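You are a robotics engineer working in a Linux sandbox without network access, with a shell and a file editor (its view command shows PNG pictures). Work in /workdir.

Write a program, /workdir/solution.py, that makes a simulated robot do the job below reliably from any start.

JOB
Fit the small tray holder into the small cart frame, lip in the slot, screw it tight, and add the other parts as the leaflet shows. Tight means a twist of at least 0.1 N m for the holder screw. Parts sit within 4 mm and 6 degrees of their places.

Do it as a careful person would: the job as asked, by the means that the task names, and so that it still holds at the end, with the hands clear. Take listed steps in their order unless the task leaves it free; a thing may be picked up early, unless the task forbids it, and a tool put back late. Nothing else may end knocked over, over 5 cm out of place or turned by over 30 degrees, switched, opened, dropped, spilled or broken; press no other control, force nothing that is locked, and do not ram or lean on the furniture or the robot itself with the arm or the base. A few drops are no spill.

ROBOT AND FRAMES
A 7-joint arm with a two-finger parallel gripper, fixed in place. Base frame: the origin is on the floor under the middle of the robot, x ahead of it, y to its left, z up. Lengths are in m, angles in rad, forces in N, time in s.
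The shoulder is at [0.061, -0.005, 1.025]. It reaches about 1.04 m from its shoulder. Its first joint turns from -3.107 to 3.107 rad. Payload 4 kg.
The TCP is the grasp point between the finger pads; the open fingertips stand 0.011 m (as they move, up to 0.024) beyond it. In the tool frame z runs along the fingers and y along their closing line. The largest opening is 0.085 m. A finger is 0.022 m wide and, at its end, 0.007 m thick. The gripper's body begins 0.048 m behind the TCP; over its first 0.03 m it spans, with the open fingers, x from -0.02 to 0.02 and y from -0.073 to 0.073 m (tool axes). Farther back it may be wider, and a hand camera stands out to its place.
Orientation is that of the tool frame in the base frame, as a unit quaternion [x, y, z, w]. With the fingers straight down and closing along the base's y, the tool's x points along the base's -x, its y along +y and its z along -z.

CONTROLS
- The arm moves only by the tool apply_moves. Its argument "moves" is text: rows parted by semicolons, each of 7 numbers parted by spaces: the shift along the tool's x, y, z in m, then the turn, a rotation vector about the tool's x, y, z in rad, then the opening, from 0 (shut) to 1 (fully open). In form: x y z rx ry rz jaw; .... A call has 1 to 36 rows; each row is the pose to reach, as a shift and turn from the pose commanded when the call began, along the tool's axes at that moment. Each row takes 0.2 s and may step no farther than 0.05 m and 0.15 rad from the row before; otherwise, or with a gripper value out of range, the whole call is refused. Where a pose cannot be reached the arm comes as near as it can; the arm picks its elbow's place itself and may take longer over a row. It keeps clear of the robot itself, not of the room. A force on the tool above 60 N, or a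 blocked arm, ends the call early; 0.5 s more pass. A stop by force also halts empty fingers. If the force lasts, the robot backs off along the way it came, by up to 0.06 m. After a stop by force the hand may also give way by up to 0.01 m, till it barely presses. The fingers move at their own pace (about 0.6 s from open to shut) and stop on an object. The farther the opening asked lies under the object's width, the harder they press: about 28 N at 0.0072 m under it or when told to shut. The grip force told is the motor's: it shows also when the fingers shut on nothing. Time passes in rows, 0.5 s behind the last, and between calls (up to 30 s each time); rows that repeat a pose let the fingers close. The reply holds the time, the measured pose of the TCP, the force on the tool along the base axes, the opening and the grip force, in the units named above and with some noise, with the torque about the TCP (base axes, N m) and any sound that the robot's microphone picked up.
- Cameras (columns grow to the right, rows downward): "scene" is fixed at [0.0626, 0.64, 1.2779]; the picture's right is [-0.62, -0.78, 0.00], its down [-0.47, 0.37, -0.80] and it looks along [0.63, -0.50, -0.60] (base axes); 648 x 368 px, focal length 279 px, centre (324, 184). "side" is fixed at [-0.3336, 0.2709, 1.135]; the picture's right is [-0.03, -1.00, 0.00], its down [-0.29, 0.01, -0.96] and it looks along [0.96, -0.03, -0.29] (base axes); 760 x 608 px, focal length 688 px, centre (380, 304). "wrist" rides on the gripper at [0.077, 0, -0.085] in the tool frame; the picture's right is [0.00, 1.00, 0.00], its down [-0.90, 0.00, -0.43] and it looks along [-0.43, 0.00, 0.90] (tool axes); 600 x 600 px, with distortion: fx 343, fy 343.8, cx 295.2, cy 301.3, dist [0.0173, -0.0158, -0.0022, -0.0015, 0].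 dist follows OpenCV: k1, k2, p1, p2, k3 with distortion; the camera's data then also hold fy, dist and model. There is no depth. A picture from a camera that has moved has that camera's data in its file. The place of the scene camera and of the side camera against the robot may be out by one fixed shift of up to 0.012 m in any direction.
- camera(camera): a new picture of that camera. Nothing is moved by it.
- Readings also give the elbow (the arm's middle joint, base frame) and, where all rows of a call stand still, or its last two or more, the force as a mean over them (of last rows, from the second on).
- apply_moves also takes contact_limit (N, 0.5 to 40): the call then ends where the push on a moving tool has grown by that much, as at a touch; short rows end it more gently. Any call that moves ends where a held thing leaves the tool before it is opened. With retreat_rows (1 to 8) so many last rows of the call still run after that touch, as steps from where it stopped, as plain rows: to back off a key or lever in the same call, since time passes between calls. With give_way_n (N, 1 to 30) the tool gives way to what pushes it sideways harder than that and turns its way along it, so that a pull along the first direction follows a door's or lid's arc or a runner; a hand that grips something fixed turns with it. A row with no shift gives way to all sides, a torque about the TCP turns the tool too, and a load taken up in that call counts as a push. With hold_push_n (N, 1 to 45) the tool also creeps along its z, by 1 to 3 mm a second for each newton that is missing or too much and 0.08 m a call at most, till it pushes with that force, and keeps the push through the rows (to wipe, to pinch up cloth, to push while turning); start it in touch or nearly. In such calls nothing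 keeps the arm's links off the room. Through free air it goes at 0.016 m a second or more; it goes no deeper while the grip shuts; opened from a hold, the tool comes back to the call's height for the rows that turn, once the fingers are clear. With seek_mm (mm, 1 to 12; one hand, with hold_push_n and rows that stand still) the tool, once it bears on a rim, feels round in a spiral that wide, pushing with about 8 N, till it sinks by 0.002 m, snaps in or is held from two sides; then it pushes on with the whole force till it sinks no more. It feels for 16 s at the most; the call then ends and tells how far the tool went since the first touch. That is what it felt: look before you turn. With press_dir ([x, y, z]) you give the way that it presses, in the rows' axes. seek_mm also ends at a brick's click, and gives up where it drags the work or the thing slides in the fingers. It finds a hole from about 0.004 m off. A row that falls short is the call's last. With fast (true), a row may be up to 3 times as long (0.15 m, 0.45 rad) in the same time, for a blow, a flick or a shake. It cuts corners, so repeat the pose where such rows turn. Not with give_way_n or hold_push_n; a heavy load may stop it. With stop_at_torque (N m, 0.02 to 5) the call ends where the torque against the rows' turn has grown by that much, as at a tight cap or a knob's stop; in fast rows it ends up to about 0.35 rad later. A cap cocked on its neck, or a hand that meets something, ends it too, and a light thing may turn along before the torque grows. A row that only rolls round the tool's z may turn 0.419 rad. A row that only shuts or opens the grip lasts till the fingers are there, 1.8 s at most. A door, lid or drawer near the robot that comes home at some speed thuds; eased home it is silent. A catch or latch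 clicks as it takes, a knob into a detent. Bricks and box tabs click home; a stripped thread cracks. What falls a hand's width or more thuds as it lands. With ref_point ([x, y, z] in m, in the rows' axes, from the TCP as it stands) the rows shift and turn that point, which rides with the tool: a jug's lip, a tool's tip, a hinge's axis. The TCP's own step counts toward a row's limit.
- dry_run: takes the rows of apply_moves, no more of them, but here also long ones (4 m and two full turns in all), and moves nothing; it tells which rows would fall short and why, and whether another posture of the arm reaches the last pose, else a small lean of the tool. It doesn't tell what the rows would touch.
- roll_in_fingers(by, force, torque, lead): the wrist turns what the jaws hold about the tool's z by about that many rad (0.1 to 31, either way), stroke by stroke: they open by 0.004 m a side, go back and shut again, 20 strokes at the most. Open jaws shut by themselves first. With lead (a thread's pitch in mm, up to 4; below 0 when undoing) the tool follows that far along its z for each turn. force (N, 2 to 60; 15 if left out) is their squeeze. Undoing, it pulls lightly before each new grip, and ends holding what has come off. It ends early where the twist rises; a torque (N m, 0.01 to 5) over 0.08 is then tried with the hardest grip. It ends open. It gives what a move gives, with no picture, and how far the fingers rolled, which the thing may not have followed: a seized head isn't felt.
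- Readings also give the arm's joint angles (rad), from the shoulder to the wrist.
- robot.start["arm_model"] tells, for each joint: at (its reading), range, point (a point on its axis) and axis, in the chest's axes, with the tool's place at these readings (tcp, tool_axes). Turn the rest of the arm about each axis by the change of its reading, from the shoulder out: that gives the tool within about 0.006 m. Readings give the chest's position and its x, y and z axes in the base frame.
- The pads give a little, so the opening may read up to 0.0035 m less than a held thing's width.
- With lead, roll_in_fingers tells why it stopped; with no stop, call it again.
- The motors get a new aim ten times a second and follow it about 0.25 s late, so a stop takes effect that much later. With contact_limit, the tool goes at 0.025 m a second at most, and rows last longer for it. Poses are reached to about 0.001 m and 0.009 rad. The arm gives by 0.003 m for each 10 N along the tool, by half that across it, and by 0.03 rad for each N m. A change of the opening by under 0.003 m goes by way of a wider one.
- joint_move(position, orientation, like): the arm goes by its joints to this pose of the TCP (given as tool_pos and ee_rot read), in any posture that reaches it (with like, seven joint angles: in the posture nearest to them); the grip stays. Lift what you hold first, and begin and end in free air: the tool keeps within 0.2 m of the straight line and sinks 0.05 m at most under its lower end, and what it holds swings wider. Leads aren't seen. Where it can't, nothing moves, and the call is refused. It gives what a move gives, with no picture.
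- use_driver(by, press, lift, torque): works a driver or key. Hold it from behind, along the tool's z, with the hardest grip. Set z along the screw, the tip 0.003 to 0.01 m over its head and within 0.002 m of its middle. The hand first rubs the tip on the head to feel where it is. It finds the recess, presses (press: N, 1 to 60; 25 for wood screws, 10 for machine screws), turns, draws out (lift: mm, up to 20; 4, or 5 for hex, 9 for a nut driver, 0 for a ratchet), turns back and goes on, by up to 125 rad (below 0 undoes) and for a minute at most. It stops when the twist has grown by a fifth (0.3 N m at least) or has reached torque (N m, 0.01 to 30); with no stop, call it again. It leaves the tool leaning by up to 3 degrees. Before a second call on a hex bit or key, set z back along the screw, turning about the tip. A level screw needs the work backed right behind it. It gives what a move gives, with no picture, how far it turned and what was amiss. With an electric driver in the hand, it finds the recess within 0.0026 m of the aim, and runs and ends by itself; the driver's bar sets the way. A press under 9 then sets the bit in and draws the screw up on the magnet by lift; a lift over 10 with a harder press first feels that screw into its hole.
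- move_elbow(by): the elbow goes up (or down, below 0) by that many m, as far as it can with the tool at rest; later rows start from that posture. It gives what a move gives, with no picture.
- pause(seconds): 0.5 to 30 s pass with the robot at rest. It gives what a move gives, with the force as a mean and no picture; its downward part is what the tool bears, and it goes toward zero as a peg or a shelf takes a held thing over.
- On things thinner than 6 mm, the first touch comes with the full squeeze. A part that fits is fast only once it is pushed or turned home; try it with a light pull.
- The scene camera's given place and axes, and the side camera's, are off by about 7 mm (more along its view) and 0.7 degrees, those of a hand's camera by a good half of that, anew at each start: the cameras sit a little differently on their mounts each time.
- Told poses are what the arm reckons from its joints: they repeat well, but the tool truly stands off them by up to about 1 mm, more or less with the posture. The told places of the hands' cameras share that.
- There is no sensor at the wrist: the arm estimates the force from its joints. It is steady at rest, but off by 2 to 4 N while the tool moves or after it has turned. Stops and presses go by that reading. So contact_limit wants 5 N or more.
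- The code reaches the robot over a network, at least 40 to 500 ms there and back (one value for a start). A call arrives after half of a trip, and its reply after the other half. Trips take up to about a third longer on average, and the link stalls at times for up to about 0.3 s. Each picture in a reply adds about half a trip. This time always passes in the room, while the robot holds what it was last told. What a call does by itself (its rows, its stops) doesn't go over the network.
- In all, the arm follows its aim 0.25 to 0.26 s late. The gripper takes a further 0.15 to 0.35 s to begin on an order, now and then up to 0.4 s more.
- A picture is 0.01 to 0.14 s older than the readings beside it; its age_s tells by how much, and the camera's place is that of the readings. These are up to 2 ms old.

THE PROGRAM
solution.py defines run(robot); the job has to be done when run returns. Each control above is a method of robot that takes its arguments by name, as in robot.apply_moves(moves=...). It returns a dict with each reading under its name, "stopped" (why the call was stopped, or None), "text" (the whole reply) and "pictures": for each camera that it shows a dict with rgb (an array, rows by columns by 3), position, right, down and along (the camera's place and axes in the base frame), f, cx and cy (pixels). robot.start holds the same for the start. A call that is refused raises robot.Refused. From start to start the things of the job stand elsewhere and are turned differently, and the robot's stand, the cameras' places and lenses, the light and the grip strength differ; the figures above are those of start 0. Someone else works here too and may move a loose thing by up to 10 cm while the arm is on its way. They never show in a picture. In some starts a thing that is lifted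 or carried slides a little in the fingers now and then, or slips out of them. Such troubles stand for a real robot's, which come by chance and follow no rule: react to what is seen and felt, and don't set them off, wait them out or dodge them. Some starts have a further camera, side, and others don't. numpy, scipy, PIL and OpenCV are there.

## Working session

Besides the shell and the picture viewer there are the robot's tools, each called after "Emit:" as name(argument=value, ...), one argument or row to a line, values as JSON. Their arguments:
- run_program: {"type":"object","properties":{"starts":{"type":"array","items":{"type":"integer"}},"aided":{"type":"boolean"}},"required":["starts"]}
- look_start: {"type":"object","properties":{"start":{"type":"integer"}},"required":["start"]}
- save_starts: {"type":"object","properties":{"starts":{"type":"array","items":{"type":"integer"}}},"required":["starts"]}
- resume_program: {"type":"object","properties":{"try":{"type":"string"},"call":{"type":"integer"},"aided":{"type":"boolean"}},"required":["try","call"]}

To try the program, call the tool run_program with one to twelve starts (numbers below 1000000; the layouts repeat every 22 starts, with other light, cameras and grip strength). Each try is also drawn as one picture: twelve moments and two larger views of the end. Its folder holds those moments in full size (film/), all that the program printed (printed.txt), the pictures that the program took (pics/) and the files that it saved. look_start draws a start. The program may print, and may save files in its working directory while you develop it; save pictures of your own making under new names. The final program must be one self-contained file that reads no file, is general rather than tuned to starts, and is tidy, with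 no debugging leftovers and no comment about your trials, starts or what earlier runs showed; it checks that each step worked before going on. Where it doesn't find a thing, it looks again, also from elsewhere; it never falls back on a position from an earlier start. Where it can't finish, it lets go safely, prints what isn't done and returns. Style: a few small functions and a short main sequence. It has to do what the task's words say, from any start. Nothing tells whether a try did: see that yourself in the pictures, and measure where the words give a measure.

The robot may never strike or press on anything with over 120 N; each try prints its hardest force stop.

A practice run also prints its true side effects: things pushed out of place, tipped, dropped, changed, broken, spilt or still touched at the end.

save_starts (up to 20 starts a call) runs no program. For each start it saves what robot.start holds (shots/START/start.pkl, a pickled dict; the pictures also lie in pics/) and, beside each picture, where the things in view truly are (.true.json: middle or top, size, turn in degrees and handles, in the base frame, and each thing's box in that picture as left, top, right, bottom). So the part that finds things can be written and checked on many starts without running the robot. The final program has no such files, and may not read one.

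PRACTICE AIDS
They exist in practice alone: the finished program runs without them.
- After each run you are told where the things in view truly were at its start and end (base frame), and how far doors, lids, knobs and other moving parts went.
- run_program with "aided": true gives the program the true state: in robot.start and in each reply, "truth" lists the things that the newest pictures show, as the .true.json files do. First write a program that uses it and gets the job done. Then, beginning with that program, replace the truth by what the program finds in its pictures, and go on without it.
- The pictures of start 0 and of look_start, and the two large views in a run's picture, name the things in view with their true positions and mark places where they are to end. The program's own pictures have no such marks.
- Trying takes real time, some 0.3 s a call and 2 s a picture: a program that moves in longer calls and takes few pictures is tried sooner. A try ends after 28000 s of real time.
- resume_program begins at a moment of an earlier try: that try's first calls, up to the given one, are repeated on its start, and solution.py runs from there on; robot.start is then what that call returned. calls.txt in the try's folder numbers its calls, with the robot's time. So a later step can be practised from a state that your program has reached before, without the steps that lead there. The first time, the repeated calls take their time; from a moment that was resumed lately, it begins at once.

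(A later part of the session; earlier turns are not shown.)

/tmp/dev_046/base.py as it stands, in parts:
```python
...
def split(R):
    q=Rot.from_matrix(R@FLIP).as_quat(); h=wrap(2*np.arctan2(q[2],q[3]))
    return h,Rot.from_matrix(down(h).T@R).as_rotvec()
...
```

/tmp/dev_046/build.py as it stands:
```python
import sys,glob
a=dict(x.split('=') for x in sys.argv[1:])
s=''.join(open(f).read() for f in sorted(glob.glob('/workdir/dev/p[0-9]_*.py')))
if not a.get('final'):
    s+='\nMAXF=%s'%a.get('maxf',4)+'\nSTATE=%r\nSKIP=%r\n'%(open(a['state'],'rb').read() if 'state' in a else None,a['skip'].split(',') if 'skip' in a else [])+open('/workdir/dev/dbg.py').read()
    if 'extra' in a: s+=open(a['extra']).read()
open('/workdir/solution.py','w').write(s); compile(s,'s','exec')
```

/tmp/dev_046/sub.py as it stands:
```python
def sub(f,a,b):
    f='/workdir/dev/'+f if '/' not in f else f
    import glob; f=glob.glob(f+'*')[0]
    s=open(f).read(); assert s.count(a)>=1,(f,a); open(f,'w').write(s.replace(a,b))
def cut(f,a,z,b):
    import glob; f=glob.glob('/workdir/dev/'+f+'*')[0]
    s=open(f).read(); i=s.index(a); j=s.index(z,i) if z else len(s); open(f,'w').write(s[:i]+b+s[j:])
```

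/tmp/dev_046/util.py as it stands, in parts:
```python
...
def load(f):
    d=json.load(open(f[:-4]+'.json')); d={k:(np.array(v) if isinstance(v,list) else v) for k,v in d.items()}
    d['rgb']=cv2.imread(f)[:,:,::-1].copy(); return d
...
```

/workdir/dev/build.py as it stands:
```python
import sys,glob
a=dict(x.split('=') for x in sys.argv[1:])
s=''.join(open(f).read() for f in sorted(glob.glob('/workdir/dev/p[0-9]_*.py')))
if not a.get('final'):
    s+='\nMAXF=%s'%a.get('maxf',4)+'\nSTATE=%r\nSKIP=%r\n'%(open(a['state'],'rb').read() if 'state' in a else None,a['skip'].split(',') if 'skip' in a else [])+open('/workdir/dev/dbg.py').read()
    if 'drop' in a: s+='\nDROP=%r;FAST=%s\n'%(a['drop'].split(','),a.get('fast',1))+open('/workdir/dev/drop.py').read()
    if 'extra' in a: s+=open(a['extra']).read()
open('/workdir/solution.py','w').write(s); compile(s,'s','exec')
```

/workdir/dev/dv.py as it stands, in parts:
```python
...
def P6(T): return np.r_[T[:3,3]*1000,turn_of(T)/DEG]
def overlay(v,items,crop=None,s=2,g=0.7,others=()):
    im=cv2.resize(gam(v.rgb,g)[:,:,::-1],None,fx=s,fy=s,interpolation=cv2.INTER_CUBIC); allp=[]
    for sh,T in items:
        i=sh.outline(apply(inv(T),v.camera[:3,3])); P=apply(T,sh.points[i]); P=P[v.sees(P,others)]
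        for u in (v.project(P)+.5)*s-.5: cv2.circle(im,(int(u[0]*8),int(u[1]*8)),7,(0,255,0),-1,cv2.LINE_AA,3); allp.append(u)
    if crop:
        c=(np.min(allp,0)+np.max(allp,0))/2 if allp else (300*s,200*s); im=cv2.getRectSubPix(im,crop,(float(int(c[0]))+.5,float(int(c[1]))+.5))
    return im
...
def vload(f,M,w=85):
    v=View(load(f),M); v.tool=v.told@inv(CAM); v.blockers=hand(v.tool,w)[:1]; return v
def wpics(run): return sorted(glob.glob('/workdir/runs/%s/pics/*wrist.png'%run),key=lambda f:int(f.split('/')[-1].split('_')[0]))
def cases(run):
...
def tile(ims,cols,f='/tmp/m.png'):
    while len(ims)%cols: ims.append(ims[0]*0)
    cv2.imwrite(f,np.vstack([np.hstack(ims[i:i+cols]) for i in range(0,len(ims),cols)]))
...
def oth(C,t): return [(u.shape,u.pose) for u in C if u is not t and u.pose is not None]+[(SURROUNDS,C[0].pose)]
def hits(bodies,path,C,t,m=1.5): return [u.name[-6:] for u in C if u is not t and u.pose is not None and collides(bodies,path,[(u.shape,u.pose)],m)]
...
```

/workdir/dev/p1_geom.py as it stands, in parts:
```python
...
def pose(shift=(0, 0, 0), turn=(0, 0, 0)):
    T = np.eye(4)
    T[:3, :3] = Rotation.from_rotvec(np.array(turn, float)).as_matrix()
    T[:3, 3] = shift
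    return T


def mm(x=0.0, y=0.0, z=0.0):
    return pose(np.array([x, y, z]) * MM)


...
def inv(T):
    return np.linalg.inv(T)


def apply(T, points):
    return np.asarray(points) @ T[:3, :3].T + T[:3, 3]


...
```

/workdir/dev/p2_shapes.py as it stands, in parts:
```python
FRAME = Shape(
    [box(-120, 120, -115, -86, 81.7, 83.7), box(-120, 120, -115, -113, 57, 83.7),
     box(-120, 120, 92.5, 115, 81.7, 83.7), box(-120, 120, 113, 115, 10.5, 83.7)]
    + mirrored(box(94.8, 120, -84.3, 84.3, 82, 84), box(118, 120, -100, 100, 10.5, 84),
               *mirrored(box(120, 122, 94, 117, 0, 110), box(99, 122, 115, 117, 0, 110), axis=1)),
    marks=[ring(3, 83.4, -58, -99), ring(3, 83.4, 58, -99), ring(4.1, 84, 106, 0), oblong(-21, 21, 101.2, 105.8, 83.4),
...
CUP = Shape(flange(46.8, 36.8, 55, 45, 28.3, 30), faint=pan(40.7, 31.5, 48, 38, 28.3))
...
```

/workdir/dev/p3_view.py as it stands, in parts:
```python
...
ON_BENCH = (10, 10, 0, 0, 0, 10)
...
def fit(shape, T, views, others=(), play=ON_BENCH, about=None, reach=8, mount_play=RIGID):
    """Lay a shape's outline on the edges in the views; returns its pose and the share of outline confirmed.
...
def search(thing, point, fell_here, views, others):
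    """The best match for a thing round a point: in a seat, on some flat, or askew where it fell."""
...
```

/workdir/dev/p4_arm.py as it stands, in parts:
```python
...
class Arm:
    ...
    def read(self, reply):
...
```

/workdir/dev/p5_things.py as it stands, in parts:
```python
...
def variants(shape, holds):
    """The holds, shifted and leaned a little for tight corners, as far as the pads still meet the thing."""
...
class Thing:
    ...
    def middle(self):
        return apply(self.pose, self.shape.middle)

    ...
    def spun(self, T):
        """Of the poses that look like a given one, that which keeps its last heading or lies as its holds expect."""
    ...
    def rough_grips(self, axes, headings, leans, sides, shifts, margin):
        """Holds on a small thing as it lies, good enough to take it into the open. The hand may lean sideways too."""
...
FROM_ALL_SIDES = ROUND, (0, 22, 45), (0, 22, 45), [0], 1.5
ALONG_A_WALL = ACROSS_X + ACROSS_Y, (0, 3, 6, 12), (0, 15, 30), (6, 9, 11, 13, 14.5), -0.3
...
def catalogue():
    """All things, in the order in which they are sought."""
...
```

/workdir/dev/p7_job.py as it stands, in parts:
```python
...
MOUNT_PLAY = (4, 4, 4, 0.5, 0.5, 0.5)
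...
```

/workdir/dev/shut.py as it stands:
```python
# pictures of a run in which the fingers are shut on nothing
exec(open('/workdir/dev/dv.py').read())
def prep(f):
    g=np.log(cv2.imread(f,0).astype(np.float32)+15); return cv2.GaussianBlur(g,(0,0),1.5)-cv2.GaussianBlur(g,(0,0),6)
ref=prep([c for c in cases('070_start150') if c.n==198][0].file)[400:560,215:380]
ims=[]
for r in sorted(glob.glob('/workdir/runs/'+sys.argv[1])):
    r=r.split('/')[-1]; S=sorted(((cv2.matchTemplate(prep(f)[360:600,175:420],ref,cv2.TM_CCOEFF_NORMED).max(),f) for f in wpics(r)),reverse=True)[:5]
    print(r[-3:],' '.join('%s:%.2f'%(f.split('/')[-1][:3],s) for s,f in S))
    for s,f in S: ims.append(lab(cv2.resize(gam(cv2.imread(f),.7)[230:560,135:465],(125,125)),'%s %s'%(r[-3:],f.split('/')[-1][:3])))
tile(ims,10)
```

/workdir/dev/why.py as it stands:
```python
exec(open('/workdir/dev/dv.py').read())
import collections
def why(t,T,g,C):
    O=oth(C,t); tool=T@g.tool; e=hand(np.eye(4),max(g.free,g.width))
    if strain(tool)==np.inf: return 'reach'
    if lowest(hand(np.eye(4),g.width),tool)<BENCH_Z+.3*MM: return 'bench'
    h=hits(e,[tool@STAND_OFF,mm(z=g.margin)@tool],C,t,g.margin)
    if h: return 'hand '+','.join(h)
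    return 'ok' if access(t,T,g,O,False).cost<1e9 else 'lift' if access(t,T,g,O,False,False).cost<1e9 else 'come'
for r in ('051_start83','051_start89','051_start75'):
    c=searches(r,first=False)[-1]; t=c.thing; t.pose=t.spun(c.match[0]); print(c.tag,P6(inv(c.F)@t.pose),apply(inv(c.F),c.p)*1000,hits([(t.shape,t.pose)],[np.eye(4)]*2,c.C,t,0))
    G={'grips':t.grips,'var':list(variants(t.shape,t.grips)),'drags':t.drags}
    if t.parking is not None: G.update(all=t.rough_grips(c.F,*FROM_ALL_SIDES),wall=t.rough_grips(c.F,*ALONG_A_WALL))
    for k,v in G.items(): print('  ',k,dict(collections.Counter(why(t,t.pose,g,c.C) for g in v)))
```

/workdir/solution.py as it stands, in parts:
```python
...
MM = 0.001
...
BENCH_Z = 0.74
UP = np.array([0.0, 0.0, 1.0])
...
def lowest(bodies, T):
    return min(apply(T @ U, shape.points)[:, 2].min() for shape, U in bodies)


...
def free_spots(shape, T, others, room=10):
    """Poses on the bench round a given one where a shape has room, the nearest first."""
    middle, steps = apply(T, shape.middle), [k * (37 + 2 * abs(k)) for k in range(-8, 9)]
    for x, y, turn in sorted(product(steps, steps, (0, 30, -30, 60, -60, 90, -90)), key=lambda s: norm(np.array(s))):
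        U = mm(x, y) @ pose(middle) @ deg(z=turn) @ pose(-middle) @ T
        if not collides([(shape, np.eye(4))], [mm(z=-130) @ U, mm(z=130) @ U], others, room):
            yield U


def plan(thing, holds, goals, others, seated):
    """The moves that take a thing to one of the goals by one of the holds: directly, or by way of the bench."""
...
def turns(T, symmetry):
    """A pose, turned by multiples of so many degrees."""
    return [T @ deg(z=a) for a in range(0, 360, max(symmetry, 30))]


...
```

View /tmp/m.png

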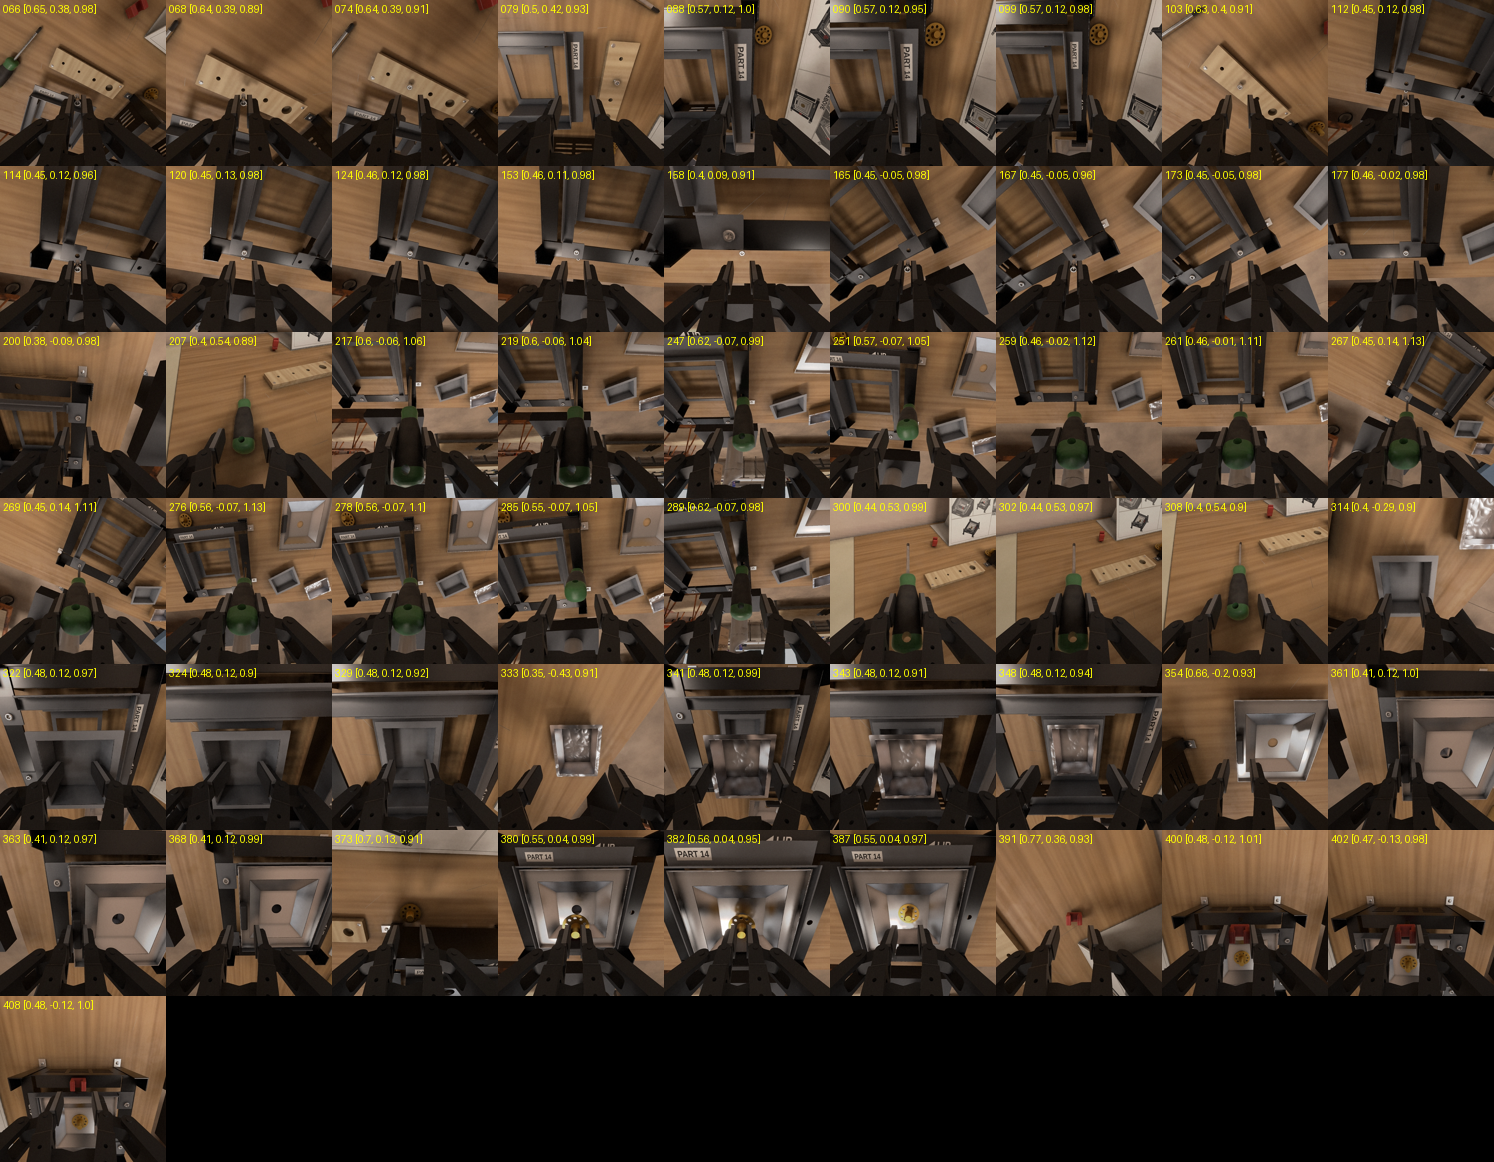

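Emit:
run_program(
  starts=[193,194,195,196,197,198,199,200,201,202],
)

```text
start 193: the program ran to its end; ended at 1117 s after 347 calls; force stops 0; side effects: none; picture: runs/078_start193/film.png
truly, at the start (base frame, m): small tray holder middle [0.397, 0.139, 0.769], turned -1.0 degrees; grease cup middle [0.57, -0.071, 0.755], turned -92.0 degrees; foil insert middle [0.455, -0.615, 0.756], turned 16.0 degrees; small drip tray middle [0.484, -0.403, 0.763], turned 19.0 degrees; drain strainer middle [0.529, 0.188, 0.754], turned 147.0 degrees; holder screw middle [0.742, 0.153, 0.751], turned 74.0 degrees; holder screw middle [0.685, 0.232, 0.751], turned -101.0 degrees; hose clip middle [0.704, -0.027, 0.757], turned 152.0 degrees
truly, at the end (base frame, m): small tray holder middle [0.527, -0.105, 0.816], turned -90.0 degrees; grease cup middle [0.529, -0.107, 0.776], turned -90.0 degrees; foil insert middle [0.531, -0.106, 0.779], turned -90.0 degrees; small drip tray middle [0.53, -0.106, 0.83], turned -91.0 degrees; drain strainer middle [0.53, -0.106, 0.816], turned 119.0 degrees; holder screw middle [0.43, -0.164, 0.82], turned 8.0 degrees; holder screw middle [0.43, -0.048, 0.82], turned -142.0 degrees; hose clip middle [0.529, -0.212, 0.834], turned 90.0 degrees; grease catcher leaflet middle [0.861, -0.164, 0.873], turned -91.0 degrees

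start 194: the program ran to its end; ended at 1441 s after 454 calls; force stops 0; side effects: none; picture: runs/078_start194/film.png
truly, at the start (base frame, m): small tray holder middle [0.374, 0.126, 0.769], turned -92.0 degrees; grease cup middle [0.42, -0.349, 0.755], turned 50.0 degrees; foil insert middle [0.342, -0.561, 0.756], turned -19.0 degrees; small drip tray middle [0.593, -0.429, 0.763], turned 1.0 degrees; drain strainer middle [0.527, -0.171, 0.754], turned -127.0 degrees; holder screw middle [0.509, -0.077, 0.751], turned -101.0 degrees; holder screw middle [0.512, 0.162, 0.751], turned 15.0 degrees; hose clip middle [0.398, -0.014, 0.757], turned -146.0 degrees
truly, at the end (base frame, m): small tray holder middle [0.477, -0.155, 0.816], turned -90.0 degrees; grease cup middle [0.479, -0.157, 0.776], turned 90.0 degrees; foil insert middle [0.479, -0.157, 0.779], turned -90.0 degrees; small drip tray middle [0.48, -0.154, 0.83], turned -90.0 degrees; drain strainer middle [0.48, -0.154, 0.816], turned -126.0 degrees; holder screw middle [0.38, -0.214, 0.82], turned -80.0 degrees; holder screw middle [0.38, -0.098, 0.82], turned -27.0 degrees; hose clip middle [0.479, -0.262, 0.834], turned 90.0 degrees; grease catcher leaflet middle [0.788, -0.115, 0.873], turned -90.0 degrees

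start 195: the program ran to its end; ended at 1471 s after 509 calls; force stops 0; side effects: none; picture: runs/078_start195/film.png
truly, at the start (base frame, m): small tray holder middle [0.496, -0.002, 0.769], turned -88.0 degrees; grease cup middle [0.506, -0.491, 0.755], turned 138.0 degrees; foil insert middle [0.446, -0.701, 0.756], turned 54.0 degrees; small drip tray middle [0.719, -0.601, 0.763], turned -116.0 degrees; drain strainer middle [0.595, -0.236, 0.754], turned 122.0 degrees; holder screw middle [0.63, 0.032, 0.751], turned 68.0 degrees; hose clip middle [0.743, 0.093, 0.749], turned 177.0 degrees
truly, at the end (base frame, m): small tray holder middle [0.577, -0.256, 0.816], turned -90.0 degrees; grease cup middle [0.58, -0.256, 0.776], turned 90.0 degrees; foil insert middle [0.58, -0.255, 0.779], turned 89.0 degrees; small drip tray middle [0.581, -0.257, 0.83], turned -90.0 degrees; drain strainer middle [0.58, -0.256, 0.816], turned 120.0 degrees; holder screw middle [0.48, -0.198, 0.82], turned 26.0 degrees; holder screw middle [0.48, -0.314, 0.82], turned 143.0 degrees; hose clip middle [0.579, -0.362, 0.834], turned -90.0 degrees

start 196: the program ran to its end; ended at 1653 s after 449 calls; force stops 0; side effects: none; picture: runs/078_start196/film.png
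truly, at the start (base frame, m): small tray holder middle [0.271, 0.383, 0.769], turned -45.0 degrees; grease cup middle [0.412, 0.107, 0.755], turned -117.0 degrees; foil insert middle [0.753, -0.137, 0.756], turned -151.0 degrees; small drip tray middle [0.724, 0.091, 0.763], turned 55.0 degrees; drain strainer middle [0.579, 0.232, 0.754], turned 56.0 degrees; holder screw middle [0.602, 0.376, 0.751], turned -148.0 degrees; holder screw middle [0.571, 0.165, 0.751], turned -9.0 degrees; hose clip middle [0.282, 0.163, 0.757], turned -39.0 degrees
truly, at the end (base frame, m): small tray holder middle [0.517, 0.227, 0.816], turned -45.0 degrees; grease cup middle [0.412, 0.107, 0.755], turned -117.0 degrees; foil insert middle [0.753, -0.137, 0.756], turned -151.0 degrees; small drip tray middle [0.724, 0.091, 0.763], turned 55.0 degrees; drain strainer middle [0.445, 0.445, 0.761], turned 117.0 degrees; holder screw middle [0.409, 0.199, 0.82], turned -10.0 degrees; holder screw middle [0.491, 0.117, 0.82], turned 14.0 degrees; hose clip middle [0.409, 0.481, 0.762], turned -45.0 degrees
Stopped: the hand cannot get at the grease cup. Not done: hang in the cup, lay in the foil insert, lay on the drip tray, put in the strainer, push in the hose clip.

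start 197: the program ran to its end; ended at 1302 s after 381 calls; force stops 0; side effects: none; picture: runs/078_start197/film.png
truly, at the start (base frame, m): small tray holder middle [0.341, 0.302, 0.769], turned -58.0 degrees; grease cup middle [0.618, -0.072, 0.755], turned 112.0 degrees; foil insert middle [0.704, -0.195, 0.756], turned -27.0 degrees; small drip tray middle [0.857, -0.04, 0.763], turned -121.0 degrees; drain strainer middle [0.657, 0.118, 0.754], turned -23.0 degrees; holder screw middle [0.497, 0.499, 0.751], turned -37.0 degrees; holder screw middle [0.524, 0.567, 0.751], turned -84.0 degrees; hose clip middle [0.585, 0.432, 0.757], turned -92.0 degrees; cross screwdriver middle [0.239, 0.414, 0.755], turned 46.0 degrees
truly, at the end (base frame, m): small tray holder middle [0.588, 0.157, 0.816], turned -45.0 degrees; grease cup middle [0.591, 0.158, 0.776], turned 135.0 degrees; foil insert middle [0.59, 0.159, 0.779], turned -46.0 degrees; small drip tray middle [0.591, 0.158, 0.83], turned -45.0 degrees; drain strainer middle [0.591, 0.158, 0.816], turned 37.0 degrees; holder screw middle [0.48, 0.128, 0.82], turned -79.0 degrees; holder screw middle [0.562, 0.046, 0.82], turned -179.0 degrees; hose clip middle [0.666, 0.082, 0.834], turned 136.0 degrees

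start 198: the program ran to its end; ended at 1553 s after 493 calls; force stops 0; side effects: none; picture: runs/078_start198/film.png
truly, at the start (base frame, m): small tray holder middle [0.283, 0.402, 0.769], turned -38.0 degrees; grease cup middle [0.605, 0.047, 0.755], turned 129.0 degrees; foil insert middle [0.787, -0.012, 0.756], turned 98.0 degrees; small drip tray middle [0.757, 0.229, 0.763], turned 154.0 degrees; drain strainer middle [0.521, 0.264, 0.754], turned -140.0 degrees; holder screw middle [0.598, 0.487, 0.751], turned 141.0 degrees; holder screw middle [0.592, 0.34, 0.751], turned -101.0 degrees; hose clip middle [0.468, 0.613, 0.757], turned 4.0 degrees
truly, at the end (base frame, m): small tray holder middle [0.518, 0.298, 0.816], turned -45.0 degrees; grease cup middle [0.521, 0.299, 0.776], turned 135.0 degrees; foil insert middle [0.521, 0.299, 0.779], turned 135.0 degrees; small drip tray middle [0.52, 0.301, 0.83], turned -45.0 degrees; drain strainer middle [0.52, 0.3, 0.816], turned -141.0 degrees; holder screw middle [0.409, 0.27, 0.82], turned 70.0 degrees; holder screw middle [0.491, 0.188, 0.82], turned -138.0 degrees; hose clip middle [0.595, 0.224, 0.834], turned -45.0 degrees

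start 199: the program ran to its end; ended at 485 s after 163 calls; force stops 0; side effects: none; picture: runs/078_start199/film.png
truly, at the start (base frame, m): small tray holder middle [0.482, 0.229, 0.769], turned 92.0 degrees; grease cup middle [0.456, -0.266, 0.755], turned 25.0 degrees; foil insert middle [0.507, -0.518, 0.756], turned 20.0 degrees; small drip tray middle [0.725, -0.398, 0.763], turned -104.0 degrees; drain strainer middle [0.675, 0.372, 0.754], turned -57.0 degrees; holder screw middle [0.511, 0.08, 0.751], turned 129.0 degrees; holder screw middle [0.631, 0.014, 0.751], turned -120.0 degrees; hose clip middle [0.652, -0.021, 0.757], turned -89.0 degrees
truly, at the end (base frame, m): small tray holder middle [0.482, 0.229, 0.769], turned 92.0 degrees; grease cup middle [0.456, -0.266, 0.755], turned 25.0 degrees; foil insert middle [0.507, -0.518, 0.756], turned 20.0 degrees; small drip tray middle [0.725, -0.398, 0.763], turned -104.0 degrees; drain strainer middle [0.675, 0.372, 0.754], turned -57.0 degrees; holder screw middle [0.511, 0.08, 0.751], turned 129.0 degrees; holder screw middle [0.666, 0.037, 0.744], turned -44.0 degrees; hose clip middle [0.679, 0.2, 0.762], turned -60.0 degrees; grease catcher leaflet middle [0.88, 0.025, 0.873], turned -94.0 degrees
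Stopped: the hand cannot get at the second screw. Not done: clear the frame, fit the holder, put in the first screw, put in the second screw, tighten the screws, put the screwdriver back, hang in the cup, lay in the foil insert, lay on the drip tray, put in the strainer, push in the hose clip.

start 200: the program ran to its end; ended at 1770 s after 597 calls; force stops 0; side effects: none; picture: runs/078_start200/film.png
truly, at the start (base frame, m): small tray holder middle [0.331, 0.285, 0.769], turned -41.0 degrees; grease cup middle [0.521, 0.148, 0.755], turned 139.0 degrees; foil insert middle [0.802, -0.247, 0.756], turned -121.0 degrees; small drip tray middle [0.779, -0.035, 0.763], turned -48.0 degrees; drain strainer middle [0.655, 0.148, 0.754], turned 74.0 degrees; holder screw middle [0.506, 0.255, 0.751], turned 135.0 degrees; holder screw middle [0.514, 0.289, 0.751], turned -80.0 degrees; hose clip middle [0.417, 0.392, 0.749], turned 66.0 degrees
truly, at the end (base frame, m): small tray holder middle [0.589, 0.156, 0.816], turned -45.0 degrees; grease cup middle [0.592, 0.157, 0.776], turned -45.0 degrees; foil insert middle [0.591, 0.159, 0.779], turned 135.0 degrees; small drip tray middle [0.592, 0.158, 0.83], turned -46.0 degrees; drain strainer middle [0.591, 0.158, 0.816], turned 103.0 degrees; holder screw middle [0.48, 0.128, 0.82], turned 124.0 degrees; holder screw middle [0.562, 0.046, 0.82], turned -58.0 degrees; hose clip middle [0.666, 0.082, 0.834], turned -44.0 degrees

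start 201: the program ran to its end; ended at 1424 s after 464 calls; force stops 0; side effects: none; picture: runs/078_start201/film.png
truly, at the start (base frame, m): small tray holder middle [0.48, -0.155, 0.769], turned -130.0 degrees; grease cup middle [0.086, -0.446, 0.755], turned 150.0 degrees; foil insert middle [-0.016, -0.617, 0.756], turned 131.0 degrees; small drip tray middle [0.224, -0.612, 0.763], turned 139.0 degrees; drain strainer middle [0.224, -0.287, 0.754], turned 119.0 degrees; holder screw middle [0.418, -0.379, 0.751], turned 159.0 degrees; holder screw middle [0.804, -0.347, 0.751], turned 142.0 degrees; hose clip middle [0.326, -0.354, 0.757], turned 76.0 degrees; grease catcher leaflet middle [0.561, -0.602, 0.873], turned -128.0 degrees
truly, at the end (base frame, m): small tray holder middle [0.334, -0.412, 0.816], turned -135.0 degrees; grease cup middle [0.335, -0.415, 0.776], turned 45.0 degrees; foil insert middle [0.335, -0.415, 0.779], turned 45.0 degrees; small drip tray middle [0.336, -0.414, 0.83], turned -135.0 degrees; drain strainer middle [0.335, -0.415, 0.816], turned 121.0 degrees; holder screw middle [0.223, -0.385, 0.82], turned 26.0 degrees; holder screw middle [0.305, -0.303, 0.82], turned 61.0 degrees; hose clip middle [0.259, -0.489, 0.834], turned 45.0 degrees; grease catcher leaflet middle [0.561, -0.602, 0.873], turned -128.0 degrees

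start 202: the program ran to its end; ended at 1389 s after 432 calls; force stops 0; side effects: none; picture: runs/078_start202/film.png
truly, at the start (base frame, m): small tray holder middle [0.573, 0.07, 0.769], turned -89.0 degrees; grease cup middle [0.461, -0.251, 0.755], turned -79.0 degrees; foil insert middle [0.519, -0.562, 0.756], turned -109.0 degrees; small drip tray middle [0.699, -0.527, 0.763], turned -87.0 degrees; drain strainer middle [0.478, -0.063, 0.754], turned -55.0 degrees; holder screw middle [0.794, -0.074, 0.751], turned 134.0 degrees; holder screw middle [0.707, 0.203, 0.751], turned 43.0 degrees; hose clip middle [0.577, -0.222, 0.757], turned -122.0 degrees; cross screwdriver middle [0.528, 0.242, 0.755], turned 2.0 degrees
truly, at the end (base frame, m): small tray holder middle [0.627, -0.206, 0.816], turned -90.0 degrees; grease cup middle [0.63, -0.208, 0.776], turned -90.0 degrees; foil insert middle [0.629, -0.207, 0.779], turned -90.0 degrees; small drip tray middle [0.629, -0.205, 0.83], turned -90.0 degrees; drain strainer middle [0.629, -0.205, 0.816], turned -57.0 degrees; holder screw middle [0.53, -0.148, 0.82], turned -179.0 degrees; holder screw middle [0.53, -0.264, 0.82], turned -57.0 degrees; hose clip middle [0.629, -0.312, 0.834], turned -91.0 degrees
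```

```bash
cd /workdir; stat -c '%n %y' runs/078_*/calls.txt runs/078_*/pics/004_wrist.png runs/077_*/calls.txt | cut -c10-70 | sed 's/20..-..-.. //; s/\.[0-9]* *+*0*$//' | tr '\n' ';'; cat > /tmp/i.py <<'EOF'
exec(open('/workdir/dev/why.py').read().split('for r in')[0])
n=int(sys.argv[1]); run='078_start%d'%n; d=sorted(r for r in glob.glob('runs/069_*')+glob.glob('runs/070_*') if int(r.split('start')[1])%22==n%22)[-1]
cs=pickle.load(open(d+'/cases.pkl','rb')); c=[c for c in cs if c['name']=='grease cup'][0] if n==196 else cs[0]
F0=c['poses'][0]; M=np.eye(4); P=wpics(run); V=[vload(f,M) for f in P[2:16]]
T=max((fit(FRAME,F0@mm(x,y),V[1:5],reach=16) for x,y in [(0,0),(10,0),(-10,0)]),key=lambda r:r[1])[0]
F,s=fit(FRAME,T,V,mount_play=MOUNT_PLAY); F,s=fit(FRAME,F,V,mount_play=MOUNT_PLAY); print(n,P6(F0),P6(F),s)
C=catalogue()
for t,T in zip(C,c['poses']): t.pose=F@inv(F0)@T
if (inv(F)@C[1].pose)[1,3]<150: C[1].pose,C[2].pose=C[2].pose,C[1].pose
W=[vload(f,M) for f in P[-3:]]
if n==196:
    t=C[5]; print('old',P6(inv(F)@t.pose)); t.pose,s=fit(CUP,t.pose,W,oth(C,t),ON_BENCH,t.pose)
else:
    t=C[11]; C[10].pose=pose((.511,.08,.74)); C[9].pose=C[2].pose@C[9].parking; m=search(t,np.array([.666,.037,.78]),True,W,oth(C,t)[:-1]); t.pose=t.spun(m.pose); s=m.share
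print(n,P6(inv(F)@t.pose),s,t.middle(),apply(inv(F),t.middle())*1000,(inv(F)@t.pose)[:3,2],hits([(t.shape,t.pose)],[np.eye(4)]*2,C,t,0),[hits([(t.shape,t.pose)],[np.eye(4),mm(z=130)],C,t,k) for k in (0,2,5)])
pickle.dump([u.pose for u in C],open('/tmp/s%d.pkl'%n,'wb'))
G={'grips':t.grips,'var':list(variants(t.shape,t.grips)),'drags':t.drags}
if t.small: G.update(all=t.rough_grips(F,*FROM_ALL_SIDES),wall=t.rough_grips(F,*ALONG_A_WALL))
tile([overlay(v,[(t.shape,t.pose)],(500,400),s=2) for v in W],3,'/tmp/o%d.png'%n)
for k,v in G.items(): print('  ',n,k,dict(collections.Counter(why(t,t.pose,g,C) for g in v)),flush=True)
EOF
timeout 60 python /tmp/i.py 196 & timeout 60 python /tmp/i.py 199; wait; sed -n '/== hang in/,/== lay in/p' runs/070_start152/log.txt | grep -v hold | cut -c1-150 | head -12; python -c "
import cv2,numpy as np; cv2.imwrite('/tmp/m.png',np.vstack([cv2.imread('/tmp/o%d.png'%n) for n in (196,199)]))"
```

```text
start193/calls.txt 1970-01-01 00:00:00;start194/calls.txt 1970-01-01 00:00:00;start195/calls.txt 1970-01-01 00:00:00;start196/calls.txt 1970-01-01 00:00:00;start197/calls.txt 1970-01-01 00:00:00;start198/calls.txt 1970-01-01 00:00:00;start199/calls.txt 1970-01-01 00:00:00;start200/calls.txt 1970-01-01 00:00:00;start201/calls.txt 1970-01-01 00:00:00;start202/calls.txt 1970-01-01 00:00:00;start193/pics/004_wrist.png 1970-01-01 00:00:00;start194/pics/004_wrist.png 1970-01-01 00:00:00;start195/pics/004_wrist.png 1970-01-01 00:00:00;start196/pics/004_wrist.png 1970-01-01 00:00:00;start197/pics/004_wrist.png 1970-01-01 00:00:00;start198/pics/004_wrist.png 1970-01-01 00:00:00;start199/pics/004_wrist.png 1970-01-01 00:00:00;start200/pics/004_wrist.png 1970-01-01 00:00:00;start201/pics/004_wrist.png 1970-01-01 00:00:00;start202/pics/004_wrist.png 1970-01-01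 00:00:00;start181/calls.txt 1970-01-01 00:00:00;start182/calls.txt 1970-01-01 00:00:00;start183/calls.txt 1970-01-01 00:00:00;start184/calls.txt 1970-01-01 00:00:00;start185/calls.txt 1970-01-01 00:00:00;start186/calls.txt 1970-01-01 00:00:00;start187/calls.txt 1970-01-01 00:00:00;start188/calls.txt 1970-01-01 00:00:00;start189/calls.txt 1970-01-01 00:00:00;start190/calls.txt 1970-01-01 00:00:00;start191/calls.txt 1970-01-01 00:00:00;start192/calls.txt 1970-01-01 00:00:00;196 [520.5  227.73 740.     0.     0.   -45.06] [520.14 228.1  740.     0.     0.   -45.04] 0.9172630976238191
old [   9.87 -162.02    0.      0.      0.    108.06]
196 [   9.7  -161.8     0.      0.      0.    108.02] 0.9532908704883227 [0.41 0.11 0.76] [   9.7 -161.8   15. ] [0. 0. 1.] [] [['frame'], ['frame'], ['frame', 'holder']]
   196 grips {'hand frame,holder, screw': 2, 'hand frame': 8, 'lift': 6, 'hand frame,holder': 4}
199 [580.24 -56.58 740.     0.     0.   -89.96] [577.28 -57.75 740.    -0.    -0.   -90.02] 0.8732394366197183
199 [  -9.69  230.87   22.   -180.     -0.15    0.  ] 0.78125 [ 0.81 -0.05  0.75] [ -9.69 230.87  11.  ] [-0.  0. -1.] [' block'] [[' block'], [' block'], [' block']]
   199 grips {'reach': 248}
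   199 var {'reach': 1460}
   199 drags {}
   199 all {'reach': 388, 'hand frame, block': 41, 'hand  block': 17, 'hand eaflet, block': 37, 'hand frame,eaflet, block': 24, 'hand frame,eaflet, block,e clip': 26, 'hand eaflet, block,e clip': 18, 'ok': 1}
   199 wall {'reach': 921, 'hand eaflet, block,e clip': 26, 'hand eaflet, block': 134, 'hand  block': 39, 'hand eaflet': 15, 'hand eaflet,e clip': 2, 'ok': 7, 'hand frame,eaflet, block': 97, 'hand frame, block': 15}
   196 var {'hand frame,holder, screw': 11, 'hand frame,holder': 26, 'hand frame': 41, 'lift': 38, 'bench': 4}
   196 drags {'lift': 71, 'hand frame': 25, 'reach': 48, 'hand frame,holder': 25, 'hand frame,holder, screw': 43, 'come': 1, 'hand e clip': 1, 'hand frame,holder, screw, screw': 1, 'hand holder': 1}
== hang in the cup @372 t=1194 cpu=118
  @372 pick grease cup [   9.9 -162.     0. ] y108 t0.0 roll/lean [-38.  -0.   0.] w 9
   @375 confirm grease cup 0.90 moved [0.  0.2 0.  0.  0.  0. ] [   9.6 -162.1    0. ] y108 t0.0 TRUE d[-0.8  0.   0. ] t0
   w 9.6 f 20.2
   release at [ -17.  -189.2    1.5] y168 t0.2
   @385 confirm grease cup 0.94 moved [-1.6 -0.3  0.   0.   0.  -0.2] [ -16.  -189.7    0. ] y168 t0.0 TRUE d[-1.3  0.   0. ] t0
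    @392 move_elbow [  42.2 -160.5  249.7] [0.8, 2.4, 1.9] 0.0852 {'out of reach, approached as far as the arm can': 'row 1'}
   match grease cup [ -16.3 -189.     0. ] y168 t0.0 0.97/0.53  TRUE d[-1.  -0.7  0. ] t0
  @393 SEEK grease cup [ -16.3 -189.     0. ] y168 t0.0
  @393 pick grease cup [ -16.3 -189.     0. ] y168 t0.0 roll/lean [-77.  -0.  -0.] w 48
   @400 confirm grease cup 0.89 moved [ 0.7  0.4  0.   0.   0.  -0.1] [ -17.  -189.2    0. ] y168 t0.0 TRUE d[-0.3 -0.5  0. ] t0
   w 55.9 f 0.1
```

View /tmp/m.png

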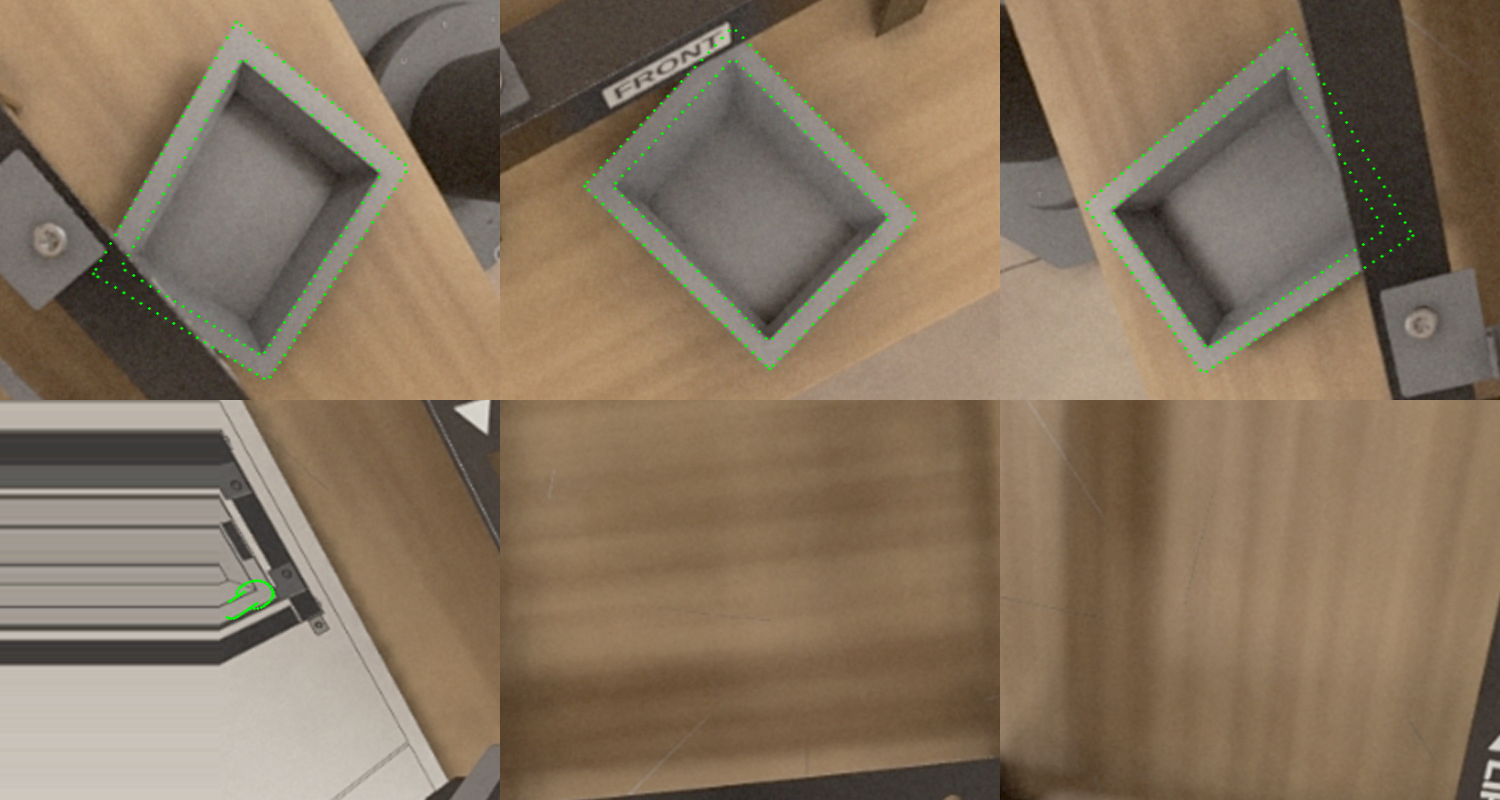

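```bash
cd /workdir; cat > /tmp/j.py <<'EOF'
exec(open('/workdir/dev/dv.py').read())
C=catalogue()
for t,T in zip(C,pickle.load(open('/tmp/s196.pkl','rb'))): t.pose=T
F=C[0].pose; t=C[5]; T0=t.pose
for dx,dy in [(0,0),(.7,.7),(-.7,-.7)][:int(sys.argv[1])]:
    t.pose=mm(dx,dy)@T0; print(sys.argv[1],[(m.slide,P6(inv(F)@m.goal).round()) for m in plan(t,t.grips,turns(C[3].pose@mm(z=-26.8),180),oth(C,t),True)],flush=True)
S=np.array([P6(inv(F)@U)[:2] for U in free_spots(t.shape,mm(z=70)@t.pose,oth(C,t),18)]); print(S.min(0),S.max(0))
EOF
timeout 40 python /tmp/j.py 1 & sleep 3; cat > /tmp/e.py <<'EOF'
exec(open('/workdir/dev/sub.py').read())
sub('p6','''[mm(z=-130) @ U, mm(z=130) @ U]''','''[grounded @ U, mm(z=130) @ U]''')
sub('p6','''for k in range(-8, 9)]
''','''for k in range(-8, 9)]
    grounded = pose(min(0, BENCH_Z + 3 * MM - lowest([(shape, np.eye(4))], T)) * UP)
''')
EOF
python /tmp/e.py; timeout 40 python /tmp/j.py 3; python dev/build.py maxf=1; (timeout 40 python dev/mock.py 5 | head -2 | cut -c1-200) & timeout 40 python dev/mock.py 20 | head -2 | cut -c1-200; wait; python dev/build.py final=1; cp solution.py final_v4.py; diff final_v3.py final_v4.py
```

```text
3 [(True, array([ -18., -189.,    0.,    0.,    0.,  168.])), (False, array([ -0.,   1.,  20.,   0.,   0., 180.]))]
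3 [(True, array([ -18., -188.,    0.,    0.,    0.,  168.])), (False, array([ -0.,   1.,  20.,   0.,   0., 180.]))]
3 [(True, array([ -18., -190.,    0.,    0.,    0.,  168.])), (False, array([ -0.,   1.,  20.,   0.,   0., 180.]))]
[-498.07 -163.15] [514.57 344.98]
5 33s ok   
20 36s ok   
1166a1167
>     grounded = pose(min(0, BENCH_Z + 3 * MM - lowest([(shape, np.eye(4))], T)) * UP)
1169c1170
<         if not collides([(shape, np.eye(4))], [mm(z=-130) @ U, mm(z=130) @ U], others, room):
---
>         if not collides([(shape, np.eye(4))], [grounded @ U, mm(z=130) @ U], others, room):
```

Emit:
run_program(
  starts=[203,204,205,218],
)

```text
start 203: the program ran to its end; ended at 1353 s after 454 calls; force stops 0; side effects: none; picture: runs/079_start203/film.png
truly, at the start (base frame, m): small tray holder middle [0.482, 0.101, 0.769], turned -166.0 degrees; grease cup middle [0.396, -0.292, 0.755], turned 109.0 degrees; foil insert middle [0.439, -0.527, 0.756], turned -156.0 degrees; small drip tray middle [0.638, -0.425, 0.763], turned -134.0 degrees; drain strainer middle [0.744, -0.053, 0.754], turned 73.0 degrees; holder screw middle [0.575, -0.224, 0.751], turned 175.0 degrees; holder screw middle [0.607, -0.111, 0.751], turned 22.0 degrees; hose clip middle [0.733, -0.171, 0.757], turned 101.0 degrees
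truly, at the end (base frame, m): small tray holder middle [0.577, -0.156, 0.816], turned -90.0 degrees; grease cup middle [0.58, -0.157, 0.776], turned 90.0 degrees; foil insert middle [0.58, -0.156, 0.779], turned 90.0 degrees; small drip tray middle [0.581, -0.157, 0.83], turned -91.0 degrees; drain strainer middle [0.58, -0.156, 0.816], turned 71.0 degrees; holder screw middle [0.48, -0.214, 0.82], turned -132.0 degrees; holder screw middle [0.48, -0.098, 0.82], turned 36.0 degrees; hose clip middle [0.579, -0.262, 0.834], turned -90.0 degrees

start 204: the program ran to its end; ended at 1282 s after 409 calls; force stops 0; side effects: none; picture: runs/079_start204/film.png
truly, at the start (base frame, m): small tray holder middle [0.446, 0.131, 0.769], turned -93.0 degrees; grease cup middle [0.512, -0.182, 0.755], turned 147.0 degrees; foil insert middle [0.394, -0.623, 0.756], turned -63.0 degrees; small drip tray middle [0.58, -0.512, 0.763], turned 9.0 degrees; drain strainer middle [0.719, 0.171, 0.754], turned -150.0 degrees; holder screw middle [0.721, 0.243, 0.751], turned -109.0 degrees; hose clip middle [0.678, -0.012, 0.757], turned 158.0 degrees
truly, at the end (base frame, m): small tray holder middle [0.527, -0.155, 0.816], turned -90.0 degrees; grease cup middle [0.53, -0.156, 0.776], turned 90.0 degrees; foil insert middle [0.531, -0.156, 0.779], turned -90.0 degrees; small drip tray middle [0.53, -0.154, 0.83], turned -90.0 degrees; drain strainer middle [0.53, -0.155, 0.816], turned 179.0 degrees; holder screw middle [0.43, -0.098, 0.82], turned -41.0 degrees; holder screw middle [0.43, -0.214, 0.82], turned 147.0 degrees; hose clip middle [0.529, -0.262, 0.834], turned 90.0 degrees

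start 205: the program ran to its end; ended at 1371 s after 470 calls; force stops 0; side effects: none; picture: runs/079_start205/film.png
truly, at the start (base frame, m): small tray holder middle [0.337, -0.144, 0.769], turned -87.0 degrees; grease cup middle [0.303, -0.65, 0.755], turned 65.0 degrees; foil insert middle [0.304, -0.828, 0.756], turned 102.0 degrees; small drip tray middle [0.532, -0.684, 0.763], turned 55.0 degrees; drain strainer middle [0.393, -0.465, 0.754], turned 7.0 degrees; holder screw middle [0.604, 0.032, 0.751], turned -74.0 degrees; hose clip middle [0.358, -0.361, 0.757], turned -158.0 degrees; cross screwdriver middle [0.458, 0.046, 0.755], turned -4.0 degrees
truly, at the end (base frame, m): small tray holder middle [0.427, -0.406, 0.816], turned -91.0 degrees; grease cup middle [0.43, -0.407, 0.776], turned 90.0 degrees; foil insert middle [0.43, -0.406, 0.779], turned 90.0 degrees; small drip tray middle [0.431, -0.405, 0.83], turned -90.0 degrees; drain strainer middle [0.43, -0.405, 0.816], turned 101.0 degrees; holder screw middle [0.33, -0.464, 0.82], turned 20.0 degrees; holder screw middle [0.33, -0.348, 0.82], turned -117.0 degrees; hose clip middle [0.429, -0.512, 0.834], turned -90.0 degrees

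start 218: the program ran to its end; ended at 818 s after 283 calls; force stops 0; side effects: none; picture: runs/079_start218/film.png
truly, at the start (base frame, m): small tray holder middle [0.271, 0.383, 0.769], turned -45.0 degrees; grease cup middle [0.412, 0.107, 0.755], turned -117.0 degrees; foil insert middle [0.753, -0.137, 0.756], turned -151.0 degrees; small drip tray middle [0.724, 0.091, 0.763], turned 55.0 degrees; drain strainer middle [0.579, 0.232, 0.754], turned 56.0 degrees; holder screw middle [0.602, 0.376, 0.751], turned -148.0 degrees; holder screw middle [0.571, 0.165, 0.751], turned -9.0 degrees; hose clip middle [0.282, 0.163, 0.757], turned -39.0 degrees
truly, at the end (base frame, m): small tray holder middle [0.518, 0.227, 0.816], turned -45.0 degrees; grease cup middle [0.412, 0.107, 0.755], turned -117.0 degrees; foil insert middle [0.753, -0.137, 0.756], turned -151.0 degrees; small drip tray middle [0.724, 0.091, 0.763], turned 55.0 degrees; drain strainer middle [0.444, 0.445, 0.761], turned 113.0 degrees; holder screw middle [0.409, 0.199, 0.82], turned 29.0 degrees; holder screw middle [0.385, 0.028, 0.744], turned -147.0 degrees; hose clip middle [0.282, 0.163, 0.757], turned -39.0 degrees
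Stopped: the second screw is not to be seen. Not done: put in the second screw, tighten the screws, put the screwdriver back, hang in the cup, lay in the foil insert, lay on the drip tray, put in the strainer, push in the hose clip.
```

```bash
cd /workdir; cmp solution.py final_v4.py && cmp solution.py runs/079_start203/solution.py && echo same; grep -n "open(\|pickle\|truth\|print(" solution.py; timeout 100 python dev/shut.py '07[89]_*'
```

```text
same
1696:        print(f"Stopped: {trouble}. Not done: {', '.join(name for name, _ in todo)}.")
193 135:0.50 133:0.38 345:0.32 343:0.30 141:0.29
194 136:0.43 134:0.42 183:0.35 069:0.34 092:0.32
195 109:0.42 107:0.37 457:0.35 052:0.34 459:0.31
196 146:0.42 148:0.41 383:0.39 085:0.38 063:0.38
197 110:0.44 113:0.44 066:0.36 159:0.34 380:0.30
198 249:0.77 347:0.75 105:0.66 203:0.41 078:0.36
199 067:0.40 064:0.37 079:0.28 044:0.22 004:0.22
200 228:0.43 558:0.41 180:0.37 182:0.37 439:0.37
201 433:0.37 443:0.36 480:0.35 462:0.34 068:0.34
202 112:0.35 114:0.33 196:0.30 155:0.30 125:0.29
203 203:0.46 201:0.45 157:0.43 155:0.42 471:0.38
204 404:0.40 100:0.39 402:0.39 097:0.37 128:0.31
205 155:0.43 158:0.43 063:0.42 489:0.38 447:0.36
218 085:0.47 063:0.42 088:0.41 149:0.40 147:0.39
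```

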